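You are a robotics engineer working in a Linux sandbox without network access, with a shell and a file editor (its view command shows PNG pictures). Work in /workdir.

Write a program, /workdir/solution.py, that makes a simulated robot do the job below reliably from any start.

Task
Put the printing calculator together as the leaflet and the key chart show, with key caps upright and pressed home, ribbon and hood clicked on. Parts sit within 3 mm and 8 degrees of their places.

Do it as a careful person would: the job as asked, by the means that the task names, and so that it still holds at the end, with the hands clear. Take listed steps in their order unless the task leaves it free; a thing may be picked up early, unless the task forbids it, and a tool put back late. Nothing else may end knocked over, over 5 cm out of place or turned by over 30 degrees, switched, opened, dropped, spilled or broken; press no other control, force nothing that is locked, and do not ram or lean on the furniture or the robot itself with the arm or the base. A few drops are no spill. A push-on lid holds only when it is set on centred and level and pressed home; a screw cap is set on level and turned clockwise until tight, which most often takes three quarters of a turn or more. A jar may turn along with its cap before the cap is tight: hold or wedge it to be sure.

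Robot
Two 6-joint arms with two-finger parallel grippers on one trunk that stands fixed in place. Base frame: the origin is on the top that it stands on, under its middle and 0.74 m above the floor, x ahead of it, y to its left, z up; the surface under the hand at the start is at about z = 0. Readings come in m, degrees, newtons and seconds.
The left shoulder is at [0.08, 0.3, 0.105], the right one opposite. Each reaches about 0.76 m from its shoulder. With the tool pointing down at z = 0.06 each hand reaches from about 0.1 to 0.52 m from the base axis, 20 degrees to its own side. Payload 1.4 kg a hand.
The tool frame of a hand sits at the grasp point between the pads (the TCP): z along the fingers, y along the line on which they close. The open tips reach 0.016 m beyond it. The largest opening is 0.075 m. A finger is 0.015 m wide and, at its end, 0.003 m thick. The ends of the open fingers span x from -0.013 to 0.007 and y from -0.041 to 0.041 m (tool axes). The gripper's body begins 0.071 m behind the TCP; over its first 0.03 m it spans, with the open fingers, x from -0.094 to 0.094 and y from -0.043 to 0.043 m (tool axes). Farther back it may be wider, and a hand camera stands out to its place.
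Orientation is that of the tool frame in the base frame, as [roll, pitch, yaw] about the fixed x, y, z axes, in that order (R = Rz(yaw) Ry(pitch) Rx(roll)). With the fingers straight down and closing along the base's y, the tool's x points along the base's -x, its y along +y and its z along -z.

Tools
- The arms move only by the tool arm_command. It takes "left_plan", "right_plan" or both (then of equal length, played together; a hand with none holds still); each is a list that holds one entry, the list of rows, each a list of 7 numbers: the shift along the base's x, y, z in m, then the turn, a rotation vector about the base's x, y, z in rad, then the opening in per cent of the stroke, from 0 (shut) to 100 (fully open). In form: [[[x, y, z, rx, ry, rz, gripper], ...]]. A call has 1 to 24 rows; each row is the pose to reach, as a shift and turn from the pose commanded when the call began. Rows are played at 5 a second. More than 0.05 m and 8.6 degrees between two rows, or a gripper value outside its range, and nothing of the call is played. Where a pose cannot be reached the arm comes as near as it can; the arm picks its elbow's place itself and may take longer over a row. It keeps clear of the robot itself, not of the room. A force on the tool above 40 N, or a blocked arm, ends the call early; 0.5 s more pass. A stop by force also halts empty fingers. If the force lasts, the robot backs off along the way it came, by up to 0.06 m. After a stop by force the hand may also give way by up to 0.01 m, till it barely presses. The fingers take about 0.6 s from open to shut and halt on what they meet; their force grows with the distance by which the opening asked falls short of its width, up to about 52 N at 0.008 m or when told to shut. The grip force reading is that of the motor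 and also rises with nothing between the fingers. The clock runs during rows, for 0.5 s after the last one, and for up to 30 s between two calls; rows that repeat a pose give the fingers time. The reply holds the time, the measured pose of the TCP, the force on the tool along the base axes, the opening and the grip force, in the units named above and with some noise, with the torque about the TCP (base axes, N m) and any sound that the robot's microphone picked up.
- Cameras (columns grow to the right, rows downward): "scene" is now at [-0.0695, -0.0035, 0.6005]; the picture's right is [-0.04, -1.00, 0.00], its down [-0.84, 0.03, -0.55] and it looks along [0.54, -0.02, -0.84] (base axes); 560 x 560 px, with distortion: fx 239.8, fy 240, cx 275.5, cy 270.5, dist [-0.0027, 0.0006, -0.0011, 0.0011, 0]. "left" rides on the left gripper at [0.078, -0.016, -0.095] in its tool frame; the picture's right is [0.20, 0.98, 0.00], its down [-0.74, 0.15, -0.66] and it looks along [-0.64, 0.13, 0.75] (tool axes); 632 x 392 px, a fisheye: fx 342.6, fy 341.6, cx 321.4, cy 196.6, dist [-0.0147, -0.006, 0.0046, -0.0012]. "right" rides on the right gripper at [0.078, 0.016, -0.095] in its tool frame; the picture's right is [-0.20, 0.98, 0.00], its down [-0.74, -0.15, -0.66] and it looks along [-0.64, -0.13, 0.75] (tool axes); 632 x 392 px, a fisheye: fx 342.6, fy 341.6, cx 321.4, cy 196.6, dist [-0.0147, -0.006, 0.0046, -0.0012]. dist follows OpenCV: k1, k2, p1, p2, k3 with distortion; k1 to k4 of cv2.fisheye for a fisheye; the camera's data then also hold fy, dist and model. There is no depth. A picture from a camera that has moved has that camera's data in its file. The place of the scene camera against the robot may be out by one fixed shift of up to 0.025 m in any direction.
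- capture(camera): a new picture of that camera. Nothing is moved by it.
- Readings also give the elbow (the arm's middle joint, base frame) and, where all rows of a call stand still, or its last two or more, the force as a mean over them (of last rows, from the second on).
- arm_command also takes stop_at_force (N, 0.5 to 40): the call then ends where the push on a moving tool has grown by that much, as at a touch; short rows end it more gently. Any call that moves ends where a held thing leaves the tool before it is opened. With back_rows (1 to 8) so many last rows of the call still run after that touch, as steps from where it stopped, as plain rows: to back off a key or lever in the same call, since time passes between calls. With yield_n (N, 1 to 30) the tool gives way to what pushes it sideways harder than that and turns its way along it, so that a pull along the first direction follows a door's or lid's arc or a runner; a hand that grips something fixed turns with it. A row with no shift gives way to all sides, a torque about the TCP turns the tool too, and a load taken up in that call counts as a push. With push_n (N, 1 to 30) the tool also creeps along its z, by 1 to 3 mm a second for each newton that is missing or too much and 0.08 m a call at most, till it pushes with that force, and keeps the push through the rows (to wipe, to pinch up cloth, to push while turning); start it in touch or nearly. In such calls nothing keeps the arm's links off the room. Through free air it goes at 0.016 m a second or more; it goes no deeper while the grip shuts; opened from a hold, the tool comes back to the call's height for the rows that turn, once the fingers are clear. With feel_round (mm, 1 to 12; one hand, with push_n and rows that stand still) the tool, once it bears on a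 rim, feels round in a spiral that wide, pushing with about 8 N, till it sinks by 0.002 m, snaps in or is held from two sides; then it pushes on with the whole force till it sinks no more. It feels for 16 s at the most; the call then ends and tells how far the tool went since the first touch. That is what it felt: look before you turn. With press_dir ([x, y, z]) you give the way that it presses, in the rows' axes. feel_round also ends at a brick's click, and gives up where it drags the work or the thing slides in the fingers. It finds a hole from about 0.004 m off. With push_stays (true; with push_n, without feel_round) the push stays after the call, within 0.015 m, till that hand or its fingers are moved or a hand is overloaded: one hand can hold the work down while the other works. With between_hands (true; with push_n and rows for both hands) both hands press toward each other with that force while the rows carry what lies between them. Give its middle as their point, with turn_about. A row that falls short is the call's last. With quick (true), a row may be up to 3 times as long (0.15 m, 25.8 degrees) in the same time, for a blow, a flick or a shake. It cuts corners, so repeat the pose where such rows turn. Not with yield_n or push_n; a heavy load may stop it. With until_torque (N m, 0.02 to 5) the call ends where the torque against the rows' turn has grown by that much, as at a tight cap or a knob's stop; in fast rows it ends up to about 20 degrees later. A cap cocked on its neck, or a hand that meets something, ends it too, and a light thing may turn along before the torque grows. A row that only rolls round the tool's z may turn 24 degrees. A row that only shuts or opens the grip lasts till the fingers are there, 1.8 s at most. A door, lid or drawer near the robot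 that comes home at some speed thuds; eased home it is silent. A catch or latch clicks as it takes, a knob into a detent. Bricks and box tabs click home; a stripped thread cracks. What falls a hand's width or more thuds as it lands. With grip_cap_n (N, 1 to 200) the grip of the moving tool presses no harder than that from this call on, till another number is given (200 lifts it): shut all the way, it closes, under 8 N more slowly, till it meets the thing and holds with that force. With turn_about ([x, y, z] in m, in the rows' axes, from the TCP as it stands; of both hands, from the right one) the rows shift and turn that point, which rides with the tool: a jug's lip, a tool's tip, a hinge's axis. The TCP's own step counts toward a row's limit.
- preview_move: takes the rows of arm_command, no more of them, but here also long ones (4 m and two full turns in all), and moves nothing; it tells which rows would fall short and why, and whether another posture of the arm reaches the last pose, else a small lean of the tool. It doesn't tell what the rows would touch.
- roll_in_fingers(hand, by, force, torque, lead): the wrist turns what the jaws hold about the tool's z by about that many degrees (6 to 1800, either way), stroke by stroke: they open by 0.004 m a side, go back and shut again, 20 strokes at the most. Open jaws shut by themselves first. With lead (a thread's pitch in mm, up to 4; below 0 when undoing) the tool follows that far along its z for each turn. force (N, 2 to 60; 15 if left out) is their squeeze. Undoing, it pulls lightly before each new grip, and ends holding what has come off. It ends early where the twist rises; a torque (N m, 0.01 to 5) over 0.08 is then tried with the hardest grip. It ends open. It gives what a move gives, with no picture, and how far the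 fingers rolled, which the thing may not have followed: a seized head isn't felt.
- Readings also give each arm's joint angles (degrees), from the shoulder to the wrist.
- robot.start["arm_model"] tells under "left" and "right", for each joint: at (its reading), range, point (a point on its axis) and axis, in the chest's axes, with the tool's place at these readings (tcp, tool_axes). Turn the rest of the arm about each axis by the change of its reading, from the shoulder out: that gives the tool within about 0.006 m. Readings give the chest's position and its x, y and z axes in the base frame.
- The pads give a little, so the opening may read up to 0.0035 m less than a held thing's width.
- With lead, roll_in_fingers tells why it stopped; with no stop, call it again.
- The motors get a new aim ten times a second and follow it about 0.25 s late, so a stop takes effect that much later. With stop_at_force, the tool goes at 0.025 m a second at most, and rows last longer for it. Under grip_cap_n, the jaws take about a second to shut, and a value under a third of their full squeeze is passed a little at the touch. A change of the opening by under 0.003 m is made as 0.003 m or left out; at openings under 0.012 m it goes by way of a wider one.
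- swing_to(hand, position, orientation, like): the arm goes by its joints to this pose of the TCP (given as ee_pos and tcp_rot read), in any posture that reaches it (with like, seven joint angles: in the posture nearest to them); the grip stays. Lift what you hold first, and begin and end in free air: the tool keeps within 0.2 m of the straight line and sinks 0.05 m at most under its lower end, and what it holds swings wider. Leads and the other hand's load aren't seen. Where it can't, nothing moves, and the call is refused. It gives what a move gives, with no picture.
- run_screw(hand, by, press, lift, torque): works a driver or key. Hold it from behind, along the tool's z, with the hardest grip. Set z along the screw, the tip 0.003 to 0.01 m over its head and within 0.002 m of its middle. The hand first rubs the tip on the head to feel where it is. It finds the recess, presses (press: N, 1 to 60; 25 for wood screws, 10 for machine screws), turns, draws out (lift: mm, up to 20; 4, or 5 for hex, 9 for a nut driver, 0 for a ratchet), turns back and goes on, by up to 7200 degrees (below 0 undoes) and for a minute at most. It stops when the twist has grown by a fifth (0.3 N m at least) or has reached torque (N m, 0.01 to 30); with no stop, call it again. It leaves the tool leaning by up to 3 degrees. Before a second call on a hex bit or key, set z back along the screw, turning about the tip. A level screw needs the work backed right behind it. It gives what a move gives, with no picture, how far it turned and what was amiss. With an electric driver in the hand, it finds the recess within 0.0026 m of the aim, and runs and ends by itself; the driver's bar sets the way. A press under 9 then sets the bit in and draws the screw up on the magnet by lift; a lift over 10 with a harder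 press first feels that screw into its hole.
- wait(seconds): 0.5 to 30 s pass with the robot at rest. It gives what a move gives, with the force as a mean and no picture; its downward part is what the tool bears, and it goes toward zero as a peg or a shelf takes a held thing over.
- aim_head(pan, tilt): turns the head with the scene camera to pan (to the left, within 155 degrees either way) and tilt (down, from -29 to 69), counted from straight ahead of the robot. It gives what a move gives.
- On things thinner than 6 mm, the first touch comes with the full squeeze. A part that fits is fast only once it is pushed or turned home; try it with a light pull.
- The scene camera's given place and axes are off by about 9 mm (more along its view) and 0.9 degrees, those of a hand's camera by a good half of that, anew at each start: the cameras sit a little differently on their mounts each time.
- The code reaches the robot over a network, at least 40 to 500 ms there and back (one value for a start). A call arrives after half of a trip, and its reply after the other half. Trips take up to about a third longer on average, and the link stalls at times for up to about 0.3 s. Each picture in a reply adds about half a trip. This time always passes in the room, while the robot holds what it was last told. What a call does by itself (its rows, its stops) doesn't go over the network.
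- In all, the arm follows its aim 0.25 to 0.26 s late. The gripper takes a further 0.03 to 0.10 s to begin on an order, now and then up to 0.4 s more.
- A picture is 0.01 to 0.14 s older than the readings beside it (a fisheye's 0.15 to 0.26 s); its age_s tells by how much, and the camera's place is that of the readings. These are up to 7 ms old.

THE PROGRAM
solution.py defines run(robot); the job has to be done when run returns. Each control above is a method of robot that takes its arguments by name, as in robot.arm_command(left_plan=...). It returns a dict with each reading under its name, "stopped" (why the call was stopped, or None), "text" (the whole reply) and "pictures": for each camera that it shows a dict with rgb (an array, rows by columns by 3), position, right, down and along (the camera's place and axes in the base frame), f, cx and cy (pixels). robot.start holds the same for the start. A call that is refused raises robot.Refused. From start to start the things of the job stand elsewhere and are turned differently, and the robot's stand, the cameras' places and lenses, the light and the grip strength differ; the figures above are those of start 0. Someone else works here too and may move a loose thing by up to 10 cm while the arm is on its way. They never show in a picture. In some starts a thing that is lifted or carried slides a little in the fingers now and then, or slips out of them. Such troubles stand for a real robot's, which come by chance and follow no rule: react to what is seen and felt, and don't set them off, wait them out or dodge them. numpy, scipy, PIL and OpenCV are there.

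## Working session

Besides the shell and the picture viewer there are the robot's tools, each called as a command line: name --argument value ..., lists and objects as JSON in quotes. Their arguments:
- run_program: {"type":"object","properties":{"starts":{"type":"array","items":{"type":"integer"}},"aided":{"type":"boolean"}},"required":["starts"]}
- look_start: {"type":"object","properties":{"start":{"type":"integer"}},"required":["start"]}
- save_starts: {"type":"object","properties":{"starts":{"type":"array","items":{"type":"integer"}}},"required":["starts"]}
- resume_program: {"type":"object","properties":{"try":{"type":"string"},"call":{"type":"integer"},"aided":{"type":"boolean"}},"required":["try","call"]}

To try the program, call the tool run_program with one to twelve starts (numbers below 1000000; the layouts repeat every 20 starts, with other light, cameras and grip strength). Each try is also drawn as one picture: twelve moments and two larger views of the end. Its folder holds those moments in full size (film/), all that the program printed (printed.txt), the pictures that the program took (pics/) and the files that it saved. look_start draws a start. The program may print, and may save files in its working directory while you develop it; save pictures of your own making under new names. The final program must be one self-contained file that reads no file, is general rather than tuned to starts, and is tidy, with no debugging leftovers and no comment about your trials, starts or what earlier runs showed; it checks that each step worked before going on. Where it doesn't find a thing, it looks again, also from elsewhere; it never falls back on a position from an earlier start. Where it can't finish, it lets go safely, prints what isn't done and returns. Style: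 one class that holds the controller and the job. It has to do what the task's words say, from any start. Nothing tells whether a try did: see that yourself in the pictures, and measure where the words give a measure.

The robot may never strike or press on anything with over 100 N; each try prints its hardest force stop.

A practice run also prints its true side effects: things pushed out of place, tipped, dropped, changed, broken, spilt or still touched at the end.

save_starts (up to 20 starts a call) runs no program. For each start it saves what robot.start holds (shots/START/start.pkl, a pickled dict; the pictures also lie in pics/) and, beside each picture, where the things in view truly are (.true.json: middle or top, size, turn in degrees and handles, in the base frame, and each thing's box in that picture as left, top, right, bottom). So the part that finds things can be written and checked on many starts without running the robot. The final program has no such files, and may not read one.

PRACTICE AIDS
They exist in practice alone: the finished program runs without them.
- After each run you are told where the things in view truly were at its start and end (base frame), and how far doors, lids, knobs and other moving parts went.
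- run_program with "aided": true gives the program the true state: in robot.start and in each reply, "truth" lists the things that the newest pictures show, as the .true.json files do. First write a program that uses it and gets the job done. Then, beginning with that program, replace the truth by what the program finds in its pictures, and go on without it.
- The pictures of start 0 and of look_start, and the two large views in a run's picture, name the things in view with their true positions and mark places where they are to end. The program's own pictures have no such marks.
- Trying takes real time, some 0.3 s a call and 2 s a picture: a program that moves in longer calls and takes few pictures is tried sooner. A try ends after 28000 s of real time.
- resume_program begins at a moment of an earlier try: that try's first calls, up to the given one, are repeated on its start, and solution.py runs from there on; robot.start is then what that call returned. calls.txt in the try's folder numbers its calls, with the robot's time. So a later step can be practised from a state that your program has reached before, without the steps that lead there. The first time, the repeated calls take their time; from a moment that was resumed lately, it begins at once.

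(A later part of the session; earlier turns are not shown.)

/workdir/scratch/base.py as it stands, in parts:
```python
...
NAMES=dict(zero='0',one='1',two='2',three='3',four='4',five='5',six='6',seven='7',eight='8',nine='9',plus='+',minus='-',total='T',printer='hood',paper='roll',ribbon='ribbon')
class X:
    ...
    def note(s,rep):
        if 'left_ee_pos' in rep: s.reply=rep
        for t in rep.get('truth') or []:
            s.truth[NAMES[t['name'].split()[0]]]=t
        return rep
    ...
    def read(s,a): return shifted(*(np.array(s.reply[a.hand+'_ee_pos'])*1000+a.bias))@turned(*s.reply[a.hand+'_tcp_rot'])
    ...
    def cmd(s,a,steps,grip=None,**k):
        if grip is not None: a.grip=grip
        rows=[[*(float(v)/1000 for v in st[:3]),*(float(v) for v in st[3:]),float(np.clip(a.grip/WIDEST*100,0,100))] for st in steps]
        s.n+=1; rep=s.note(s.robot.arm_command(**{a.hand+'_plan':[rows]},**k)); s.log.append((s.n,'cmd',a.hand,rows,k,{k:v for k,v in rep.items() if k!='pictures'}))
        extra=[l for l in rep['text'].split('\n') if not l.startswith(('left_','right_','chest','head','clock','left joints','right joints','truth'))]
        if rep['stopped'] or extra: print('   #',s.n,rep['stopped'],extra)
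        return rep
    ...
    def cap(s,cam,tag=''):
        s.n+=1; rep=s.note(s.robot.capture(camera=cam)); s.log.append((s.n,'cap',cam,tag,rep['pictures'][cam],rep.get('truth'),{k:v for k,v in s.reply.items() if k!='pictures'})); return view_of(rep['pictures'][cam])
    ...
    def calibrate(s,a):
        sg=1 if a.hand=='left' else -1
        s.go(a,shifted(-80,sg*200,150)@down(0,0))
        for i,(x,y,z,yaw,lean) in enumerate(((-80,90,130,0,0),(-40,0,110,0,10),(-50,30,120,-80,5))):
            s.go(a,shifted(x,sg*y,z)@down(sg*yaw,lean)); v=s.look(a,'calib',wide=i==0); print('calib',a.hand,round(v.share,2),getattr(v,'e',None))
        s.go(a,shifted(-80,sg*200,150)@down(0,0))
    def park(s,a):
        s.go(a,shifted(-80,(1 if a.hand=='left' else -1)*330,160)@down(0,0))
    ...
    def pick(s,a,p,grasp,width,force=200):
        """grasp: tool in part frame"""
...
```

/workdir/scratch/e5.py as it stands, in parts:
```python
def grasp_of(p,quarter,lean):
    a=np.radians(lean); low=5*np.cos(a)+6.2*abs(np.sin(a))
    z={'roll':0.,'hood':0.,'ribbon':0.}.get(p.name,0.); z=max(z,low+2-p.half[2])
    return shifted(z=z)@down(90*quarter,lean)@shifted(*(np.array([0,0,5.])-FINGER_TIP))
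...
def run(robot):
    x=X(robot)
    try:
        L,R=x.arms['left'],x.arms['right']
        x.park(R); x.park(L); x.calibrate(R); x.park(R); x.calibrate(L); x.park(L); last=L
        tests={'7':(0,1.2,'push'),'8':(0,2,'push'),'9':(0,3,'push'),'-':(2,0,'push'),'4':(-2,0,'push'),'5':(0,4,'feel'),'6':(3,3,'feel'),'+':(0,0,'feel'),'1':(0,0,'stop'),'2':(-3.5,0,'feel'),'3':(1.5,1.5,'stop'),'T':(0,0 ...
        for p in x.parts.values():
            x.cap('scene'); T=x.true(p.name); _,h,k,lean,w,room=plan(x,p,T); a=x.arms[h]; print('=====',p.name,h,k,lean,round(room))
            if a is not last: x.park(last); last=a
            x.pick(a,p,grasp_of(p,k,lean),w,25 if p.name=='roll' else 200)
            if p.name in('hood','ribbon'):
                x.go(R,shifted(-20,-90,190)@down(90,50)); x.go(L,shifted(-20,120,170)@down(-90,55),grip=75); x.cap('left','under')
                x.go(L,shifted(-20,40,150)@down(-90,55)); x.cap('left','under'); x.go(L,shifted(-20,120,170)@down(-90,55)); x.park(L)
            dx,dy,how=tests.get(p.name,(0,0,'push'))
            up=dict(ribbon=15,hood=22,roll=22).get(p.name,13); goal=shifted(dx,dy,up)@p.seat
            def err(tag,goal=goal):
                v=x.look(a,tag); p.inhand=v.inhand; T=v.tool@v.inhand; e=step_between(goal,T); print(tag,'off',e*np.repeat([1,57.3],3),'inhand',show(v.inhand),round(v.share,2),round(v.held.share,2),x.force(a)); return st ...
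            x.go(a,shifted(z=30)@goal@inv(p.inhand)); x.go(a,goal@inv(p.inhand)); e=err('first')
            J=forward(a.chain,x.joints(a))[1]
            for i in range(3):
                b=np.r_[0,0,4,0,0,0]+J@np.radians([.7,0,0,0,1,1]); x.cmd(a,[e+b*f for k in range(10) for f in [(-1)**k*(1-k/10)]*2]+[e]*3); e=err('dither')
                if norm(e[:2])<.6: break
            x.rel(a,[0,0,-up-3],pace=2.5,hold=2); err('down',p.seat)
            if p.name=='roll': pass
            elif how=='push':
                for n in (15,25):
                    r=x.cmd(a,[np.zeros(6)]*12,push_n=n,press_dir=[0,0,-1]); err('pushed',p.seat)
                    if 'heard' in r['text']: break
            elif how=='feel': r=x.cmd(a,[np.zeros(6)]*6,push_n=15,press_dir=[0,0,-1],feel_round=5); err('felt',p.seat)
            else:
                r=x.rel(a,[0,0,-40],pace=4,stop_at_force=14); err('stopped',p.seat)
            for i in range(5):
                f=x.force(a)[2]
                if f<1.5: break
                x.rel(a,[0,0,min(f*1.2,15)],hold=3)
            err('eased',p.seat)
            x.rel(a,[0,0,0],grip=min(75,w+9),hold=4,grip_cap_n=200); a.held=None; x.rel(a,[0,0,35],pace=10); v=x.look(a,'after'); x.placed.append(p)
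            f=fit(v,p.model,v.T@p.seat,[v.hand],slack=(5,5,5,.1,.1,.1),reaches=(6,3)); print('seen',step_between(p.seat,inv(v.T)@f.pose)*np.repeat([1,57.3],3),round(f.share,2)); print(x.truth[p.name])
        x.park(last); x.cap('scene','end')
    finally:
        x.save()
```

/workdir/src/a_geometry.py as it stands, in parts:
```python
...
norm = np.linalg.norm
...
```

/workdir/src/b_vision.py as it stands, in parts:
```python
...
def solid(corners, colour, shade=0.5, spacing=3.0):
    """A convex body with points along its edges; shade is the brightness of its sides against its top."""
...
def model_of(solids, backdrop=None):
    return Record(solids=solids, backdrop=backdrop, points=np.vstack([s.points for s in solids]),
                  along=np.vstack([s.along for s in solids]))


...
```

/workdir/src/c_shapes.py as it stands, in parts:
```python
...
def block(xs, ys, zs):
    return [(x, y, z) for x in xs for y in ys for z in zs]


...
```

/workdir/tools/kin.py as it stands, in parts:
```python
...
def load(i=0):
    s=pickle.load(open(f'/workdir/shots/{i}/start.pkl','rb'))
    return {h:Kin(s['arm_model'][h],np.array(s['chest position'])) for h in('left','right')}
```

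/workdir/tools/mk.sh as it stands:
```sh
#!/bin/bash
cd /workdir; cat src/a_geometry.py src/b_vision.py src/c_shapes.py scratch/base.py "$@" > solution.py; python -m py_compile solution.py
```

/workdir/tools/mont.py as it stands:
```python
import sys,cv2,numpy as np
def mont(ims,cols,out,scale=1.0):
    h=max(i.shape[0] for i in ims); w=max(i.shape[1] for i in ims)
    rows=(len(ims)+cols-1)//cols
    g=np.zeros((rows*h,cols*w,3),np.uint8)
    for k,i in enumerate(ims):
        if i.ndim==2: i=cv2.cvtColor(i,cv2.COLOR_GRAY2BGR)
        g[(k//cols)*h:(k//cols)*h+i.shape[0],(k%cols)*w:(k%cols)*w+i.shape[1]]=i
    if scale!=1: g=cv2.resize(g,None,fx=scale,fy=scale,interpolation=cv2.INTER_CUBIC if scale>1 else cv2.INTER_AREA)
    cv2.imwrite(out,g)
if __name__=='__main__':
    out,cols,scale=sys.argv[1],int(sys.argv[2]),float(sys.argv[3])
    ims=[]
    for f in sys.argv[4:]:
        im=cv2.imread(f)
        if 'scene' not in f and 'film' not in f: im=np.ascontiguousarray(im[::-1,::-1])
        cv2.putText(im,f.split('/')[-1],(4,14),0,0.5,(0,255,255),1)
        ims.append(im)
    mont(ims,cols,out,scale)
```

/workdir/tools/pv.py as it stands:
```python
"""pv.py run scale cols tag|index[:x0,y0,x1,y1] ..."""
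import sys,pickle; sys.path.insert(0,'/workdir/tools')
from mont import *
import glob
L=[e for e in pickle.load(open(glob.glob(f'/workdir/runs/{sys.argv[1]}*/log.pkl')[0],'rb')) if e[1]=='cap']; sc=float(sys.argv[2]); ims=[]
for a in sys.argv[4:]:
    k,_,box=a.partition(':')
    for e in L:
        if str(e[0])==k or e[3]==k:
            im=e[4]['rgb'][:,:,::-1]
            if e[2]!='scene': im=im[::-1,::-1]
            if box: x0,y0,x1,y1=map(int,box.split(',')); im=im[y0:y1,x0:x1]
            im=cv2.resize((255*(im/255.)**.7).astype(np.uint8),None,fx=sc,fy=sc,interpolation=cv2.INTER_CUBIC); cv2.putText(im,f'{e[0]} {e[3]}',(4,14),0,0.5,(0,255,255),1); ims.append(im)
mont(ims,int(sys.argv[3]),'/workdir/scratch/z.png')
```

```bash
cd /workdir; sed -n 9,60p runs/008_start0/printed.txt; python - <<'EOF'
import pickle
L=pickle.load(open('runs/008_start0/log.pkl','rb'))
for e in L:
    if e[1]=='cap' and e[5]:
        n=[t for t in e[5] if t['name'].split()[0] in('key','printing','parts')]
        if n: print(e[0],n)
EOF
python tools/pv.py 008 1.3 2 under down pushed after
```

```text
===== ribbon right 0 10 10
  see ribbon 0.8 [ -11.62 -286.6    11.5 ] [-0.    0.01  0.28] truth [ -10.  -285.    11.5] [0. 0. 0.]
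  see ribbon 0.71 [ -11.73 -288.06   11.5 ] [-0.    0.01 -0.24] truth [ -10.  -285.    11.5] [0. 0. 0.]
  at grasp [-0.81 -0.25  9.14] [ 179.99    9.73 -179.96] [0.1 0.4 3.4]
  closed 55.199999999999996 52.1
  expected in hand [1.11 0.   8.84] [-179.63   -9.93 -179.93]
  seen in hand [1.37 0.36 8.05] [-179.44   -9.58  179.6 ] 0.4845360824742268 55.199999999999996
first off [-0.02  0.47  1.04  0.1  -0.33  0.57] inhand [1.08 0.05 8.35] [-179.33   -9.07  179.36] 0.62 0.68 [3.3 2.5 0.3]
dither off [-0.32  0.52 -1.88 -0.05 -0.23 -0.06] inhand [1.13 0.07 8.21] [-179.29   -8.94  179.41] 0.61 0.6 [-1.19 -1.32 -0.56]
dither off [-0.89  0.28 -2.22 -0.27  0.12 -0.18] inhand [1.32 0.02 7.98] [-179.41   -8.88  179.54] 0.64 0.62 [0.79 0.98 0.26]
dither off [ 0.24 -0.59  2.49 -0.02  0.07  0.09] inhand [ 1.49 -0.16  7.68] [-179.58   -8.87  179.56] 0.61 0.61 [-1.08 -1.07 -0.57]
down off [-0.71  0.07  2.51  0.15  1.27  0.06] inhand [2.35 0.27 6.92] [-179.45  -10.13  179.56] 0.62 0.9 [0.12 0.46 2.48]
pushed off [-0.93  0.08  1.94  1.81 -0.39  0.26] inhand [2.44 0.22 6.76] [-179.38  -10.18  179.47] 0.62 0.91 [ 1.11  1.28 10.71]
pushed off [-1.08  0.03  2.18  3.06 -1.34  0.56] inhand [2.41 0.15 6.8 ] [-179.15  -10.35  179.32] 0.64 0.88 [-0.31 -0.01 21.13]
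eased off [-0.81  0.32  2.36  1.67  0.36  0.7 ] inhand [2.42 0.21 6.78] [-178.97  -10.22  179.14] 0.61 0.94 [-2.3  -2.03  2.82]
seen [-0.77  0.24  1.87  0.08  0.7   2.1 ] 0.88
{'name': 'ribbon cassette', 'centre': [0.385, 0.0, 0.059], 'size': [0.056, 0.022, 0.015], 'yaw': -88.0, 'tilt': 0, 'foot_top_z': [0.051, 0.066]}
===== hood right 1 20 20
  see hood 0.52 [  77.63 -230.66   16.  ] [ 0.   -0.    0.36] truth [  73. -230.   16.] [0. 0. 0.]
  see hood 0.49 [  75.66 -228.36   16.  ] [ 0.02 -0.   -0.12] truth [  73. -230.   16.] [0. 0. 0.]
  at grasp [ 0.02 -2.8   7.24] [179.92  19.99 -90.16] [ 0.1 -1.4  1.8]
  closed 51.3 51.6
  expected in hand [-0.07  0.    7.36] [160.11  -0.24 -90.06]
  seen in hand [ 1.13 -0.06  4.3 ] [159.78   0.01 -90.05] 0.8130081300813008 51.3
first off [ 0.9  -0.67  0.35 -0.17  0.58 -0.08] inhand [1.28 0.14 4.15] [159.76  -0.35 -90.05] 0.77 0.76 [-0.1 -0.1  0.7]
dither off [-1.12  1.42 -3.28 -0.18  0.14 -0.23] inhand [1.26 0.15 4.17] [159.78  -0.35 -90.07] 0.79 0.76 [ 0.15  0.24 -0.29]
dither off [ 0.47 -1.62 -2.76 -0.22  0.06  0.07] inhand [1.26 0.12 4.17] [159.82  -0.18 -90.11] 0.78 0.76 [ 1.53  1.36 -0.17]
dither off [-0.83  1.36  2.87  0.14 -0.   -0.12] inhand [1.28 0.16 4.13] [159.76  -0.29 -90.06] 0.78 0.8 [-0.28 -0.19 -0.52]
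down off [-0.16  0.95  1.46 -0.06  0.16 -0.04] inhand [1.17 0.16 4.2 ] [159.73  -0.63 -89.97] 0.8 0.75 [0.5  0.49 1.06]
pushed off [-0.2   0.8   1.72  1.17 -1.59 -0.27] inhand [1.15 0.16 4.15] [159.47  -0.42 -89.98] 0.78 0.76 [ 0.8  -0.08 10.7 ]
pushed off [-0.27  0.92  1.4   0.74 -2.49 -0.29] inhand [1.17 0.13 3.82] [157.7   -0.4  -89.97] 0.78 0.81 [-1.09 -2.72 21.29]
eased off [ 0.21  1.07  1.61 -0.75 -0.47 -0.37] inhand [1.25 0.07 3.84] [157.52  -0.44 -89.83] 0.79 0.84 [-2.76 -2.45 -0.26]
seen [ 0.01  0.79  1.01 -0.13  1.06 -0.22] 0.83
{'name': 'printer hood', 'centre': [0.389, 0.0, 0.063], 'size': [0.12, 0.052, 0.024], 'yaw': -90.0, 'tilt': 0, 'foot_top_z': [0.051, 0.075]}
===== roll right 1 30 15
  see roll 0.59 [  -8.55 -185.55   28.  ] [ 0.   -0.    0.07] truth [ -10. -185.   28.] [0. 0. 0.]
  see roll 0.69 [  -8.86 -187.35   28.  ] [ 0.   -0.    0.15] truth [ -10. -185.   28.] [0. 0. 0.]
  at grasp [ 0.15 -3.95  6.53] [-179.92   29.98  -89.99] [ 0.3  0.5 -0.3]
  closed 47.7 25.6
  expected in hand [-1.44  0.    6.19] [150.04  -0.03 -90.41]
  seen in hand [-0.92 -0.02  5.27] [149.72  -0.32 -89.76] 0.7111111111111111 47.7
first off [ 0.13  0.33 -0.42 -5.26  0.16 -0.76] inhand [-0.89  0.08  4.78] [144.51   0.11 -89.38] 0.72 0.77 [-0.5  0.1  0. ]
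dither off [-0.7   0.95 -5.36 -0.97  0.57 -0.04] inhand [-0.71  0.11  4.77] [144.23   0.32 -89.64] 0.64 0.62 [ 0.86  0.38 -0.59]
dither off [-2.06  1.69  0.14  0.01 -0.48  0.56] inhand [-0.71  0.14  4.76] [144.1    0.51 -89.88] 0.68 0.75 [ 0.6   0.29 -1.  ]
dither off [ 0.69 -0.32  1.11  0.   -0.26 -0.22] inhand [-0.72  0.14  4.77] [144.01   0.62 -89.92] 0.68 0.76 [-0.62 -0.1  -1.08]
down off [ 0.94 -1.27 -0.55 -0.21  0.08 -0.49] inhand [-0.8   0.13  4.81] [144.08   0.83 -90.01] 0.58 0.68 [1.66 0.31 2.95]
   no calc 0.5035714285714286 141
eased off [ 0.78 -1.22  0.7   0.04 -0.49 -0.48] inhand [-0.84  0.11  4.85] [144.09   1.   -90.1 ] 0.5 0.72 [-0.99 -0.04 -1.38]
seen [ 0.32 -0.34 -0.29  0.44 -1.48 -0.13] 0.56
{'name': 'paper roll', 'centre': [0.457, 0.0, 0.078], 'size': [0.08, 0.048, 0.048], 'yaw': -90.0, 'tilt': 0, 'foot_top_z': [0.054, 0.102]}
===== 7 left -1 0 10
Traceback (most recent call last):
```

View /workdir/scratch/z.png

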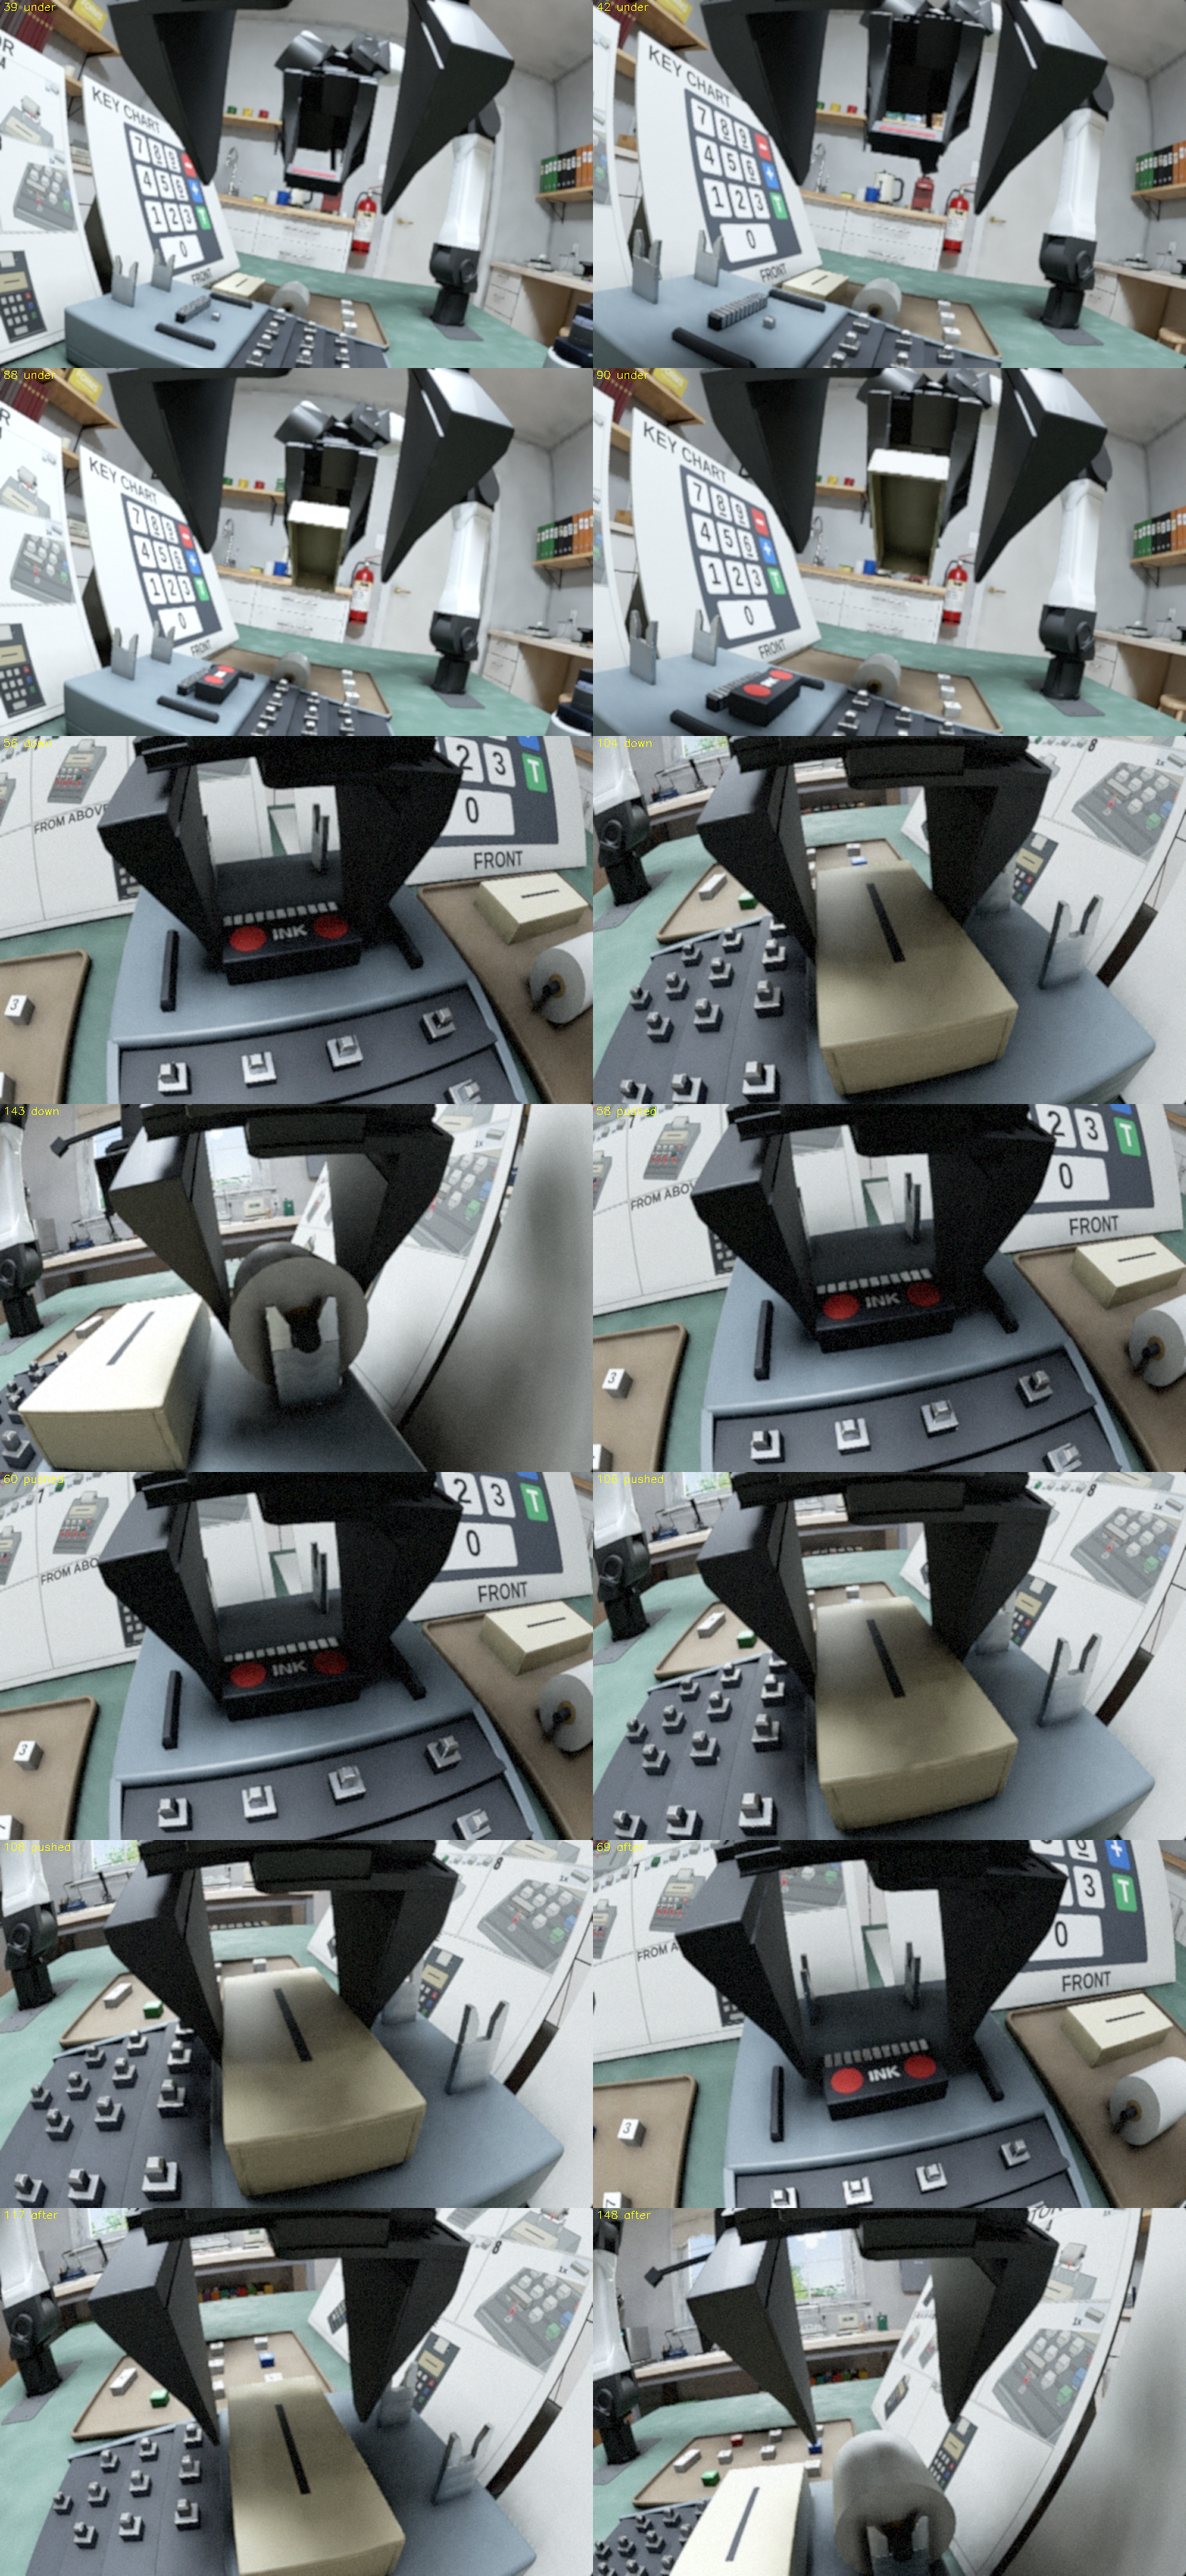

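```bash
cd /workdir && python - <<'EOF'
import re
s=open('scratch/base.py').read()
s=s.replace("s.truth[NAMES[t['name'].split()[0]]]=t","s.truth[NAMES.get(t['name'].split()[0],t['name'])]=t")
open('scratch/base.py','w').write(s)
s=open('scratch/e5.py').read()
s=s.replace("z=max(z,low+2-p.half[2])","z=max(z,low+dict(ribbon=7,hood=10).get(p.name,4)-p.half[2])")
s=s.replace("if p.name in('hood','ribbon'):","if 0:")
s=s.replace("            x.pick(a,p,","""            if p.name not in('roll','hood','ribbon'):
                r=np.array([.3,.3,.35]); r[1-k%2]=0; p.model=model_of([solid(block(*zip(r-p.half,p.half-r)),p.colour,.55,1.5)])
            x.pick(a,p,""")
s=s.replace("roll=22).get(p.name,13)","roll=22).get(p.name,11)")
s=s.replace("""            for i in range(3):
                b=np.r_[0,0,4,0,0,0]+J@np.radians([.7,0,0,0,1,1]); x.cmd(a,[e+b*f for k in range(10) for f in [(-1)**k*(1-k/10)]*2]+[e]*3); e=err('dither')
                if norm(e[:2])<.6: break
""","""            for i in range(4):
                b=np.r_[0,0,14,0,0,0]; c=J@np.radians([1.2,0,0,0,1.5,1.5]); g=1 if i==0 else .7
                x.cmd(a,[g*e+b*u+c*v for u,v in ((.7,.5),(1,1),(1,1),(1,-.8),(1,-.8),(1,.6),(1,.6),(1,-.4),(1,-.4),(1,.25),(1,.25),(.85,-.12),(.7,-.12),(.55,0),(.4,0),(.25,0),(.12,0),(0,0),(0,0))]); e=err('again')
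                if norm(e[:2])<.6: break
""")
s=s.replace("for n in (15,25):","for n in (15,25,30):")
s=s.replace("x.park(last); x.cap('scene','end')","x.park(last); x.cap('scene','end'); print(x.truth); x.calibrate(L); x.park(L); x.calibrate(R); x.park(R)")
open('scratch/e5.py','w').write(s)
EOF
tools/mk.sh scratch/e5.py
```

```text
(no output)
```

run_program --starts '[0]' --aided true

```text
start 0: the program ran to its end; ended at 920 s after 658 calls; force stops 0; side effects: none; picture: runs/009_start0/film.png
truly, at the start (base frame, m): paper roll middle [0.34, -0.185, 0.028], turned -90.0 degrees; zero key cap middle [0.226, 0.244, 0.011], turned -98.0 degrees; one key cap middle [0.344, 0.244, 0.011], turned -91.0 degrees; two key cap middle [0.255, -0.17, 0.011], turned 6.0 degrees; three key cap middle [0.404, 0.184, 0.011], turned -94.0 degrees; four key cap middle [0.284, 0.244, 0.011], turned -177.0 degrees; five key cap middle [0.404, 0.304, 0.011], turned -97.0 degrees; six key cap middle [0.255, -0.29, 0.011], turned -90.0 degrees; seven key cap middle [0.344, 0.184, 0.011], turned 7.0 degrees; eight key cap middle [0.255, -0.23, 0.011], turned -93.0 degrees; nine key cap middle [0.344, 0.304, 0.011], turned -176.0 degrees; total key cap middle [0.284, 0.184, 0.011], turned -96.0 degrees; plus key cap middle [0.404, 0.244, 0.011], turned -89.0 degrees; minus key cap middle [0.284, 0.304, 0.011], turned 8.0 degrees; ribbon cassette middle [0.34, -0.285, 0.012], turned -90.0 degrees; printer hood middle [0.423, -0.23, 0.016], turned -90.0 degrees
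truly, at the end (base frame, m): paper roll middle [0.457, 0.001, 0.078], turned -90.0 degrees; zero key cap middle [0.237, 0.021, 0.045], turned -87.0 degrees; one key cap middle [0.237, 0.049, 0.035], turned -100.0 degrees; two key cap middle [0.257, 0.019, 0.041], turned -80.0 degrees; three key cap middle [0.276, -0.01, 0.046], turned -90.0 degrees; four key cap middle [0.287, 0.046, 0.045], turned -114.0 degrees; five key cap middle [0.307, 0.021, 0.053], turned -91.0 degrees; six key cap middle [0.306, -0.023, 0.047], turned -91.0 degrees; seven key cap middle [0.338, 0.065, 0.053], turned -78.0 degrees; eight key cap middle [0.338, 0.021, 0.058], turned -90.0 degrees; nine key cap middle [0.338, -0.01, 0.058], turned -90.0 degrees; total key cap middle [0.276, -0.05, 0.046], turned -91.0 degrees; plus key cap middle [0.307, -0.05, 0.052], turned -90.0 degrees; minus key cap middle [0.351, -0.052, 0.056], turned -90.0 degrees; printer hood middle [0.39, 0.0, 0.062], turned -90.0 degrees; key tray middle [0.324, 0.244, 0.006], turned -90.0 degrees
tilt': 0, 'foot_top_z': [0.039, 0.052]}, '4': {'name': 'four key cap', 'centre': [0.287, 0.046, 0.045], 'size': [0.017, 0.017, 0.013], 'yaw': -114.0, 'tilt': 127, 'foot_top_z': [0.032, 0.058]}, '5': {'name': 'five key cap', 'centre': [0.307, 0.021, 0.053], 'size': [0.017, 0.017, 0.013], 'yaw': -91.0, 'tilt': 0, 'foot_top_z': [0.046, 0.059]}, '6': {'name': 'six key cap', 'centre': [0.306, -0.023, 0.047], 'size': [0.017, 0.017, 0.013], 'yaw': -91.0, 'tilt': 90, 'foot_top_z': [0.038, 0.055]}, '7': {'name': 'seven key cap', 'centre': [0.338, 0.065, 0.053], 'size': [0.017, 0.017, 0.013], 'yaw': -78.0, 'tilt': 90, 'foot_top_z': [0.044, 0.061]}, '8': {'name': 'eight key cap', 'centre': [0.338, 0.021, 0.058], 'size': [0.017, 0.017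, 0.013], 'yaw': -90.0, 'tilt': 0, 'foot_top_z': [0.051, 0.064]}, '9': {'name': 'nine key cap', 'centre': [0.338, -0.01, 0.058], 'size': [0.017, 0.017, 0.013], 'yaw': -90.0, 'tilt': 0, 'foot_top_z': [0.051, 0.064]}, 'T': {'name': 'total key cap', 'centre': [0.276, -0.05, 0.046], 'size': [0.017, 0.017, 0.013], 'yaw': -91.0, 'tilt': 0, 'foot_top_z': [0.039, 0.052]}, '+': {'name': 'plus key cap', 'centre': [0.307, -0.05, 0.052], 'size': [0.017, 0.017, 0.013], 'yaw': -90.0, 'tilt': 0, 'foot_top_z': [0.045, 0.058]}, '-': {'name': 'minus key cap', 'centre': [0.351, -0.052, 0.056], 'size': [0.017, 0.017, 0.013], 'yaw': -90.0, 'tilt': 24, 'foot_top_z': [0.046, 0.065]}, 'ribbon': {'name': 'ribbon cassette', 'centre': [0.385, 0.0, 0.058], 'size': [0.056, 0.022, 0.015], 'yaw': -91.0, 'tilt': 0, 'foot_top_z': [0.05, 0.065]}, 'hood': {'name': 'printer hood', 'centre': [0.39, 0.0, 0.062], 'size': [0.12, 0.052, 0.024], 'yaw': -90.0, 'tilt': 0, 'foot_top_z': [0.05, 0.074]}, 'printing calculator': {'name': 'printing calculator', 'centre': [0.35, 0.0, 0.045], 'size': [0.164, 0.26, 0.089], 'yaw': -90.0, 'tilt': 0, 'foot_top_z': [0.0, 0.089]}, 'hood tray': {'name': 'hood tray', 'centre': [0.34, -0.23, 0.006], 'size': [0.22, 0.27, 0.011], 'yaw': -90.0, 'tilt': 0, 'foot_top_z': [0.0, 0.011]}, 'key tray': {'name': 'key tray', 'centre': [0.324, 0.244, 0.006], 'size': [0.22, 0.27, 0.011], 'yaw': -90.0, 'tilt': 0, 'foot_top_z': [0.0, 0.011]}}
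calib left 0.63 [-0.53  0.3  -1.09  0.35  0.06  0.24]
calib left 0.57 [-0.26  1.71 -1.95 -0.16  0.25  0.03]
calib left 0.54 [-0.67  0.57 -2.04 -0.33 -0.23  0.01]
calib right 0.78 [-1.62  2.29  0.7  -0.84 -0.12 -0.66]
calib right 0.56 [ 0.39 -2.14 -0.53  0.69 -0.02  0.17]
calib right 0.52 [-0.02 -0.34 -1.55  0.12 -0.31 -0.32]
```

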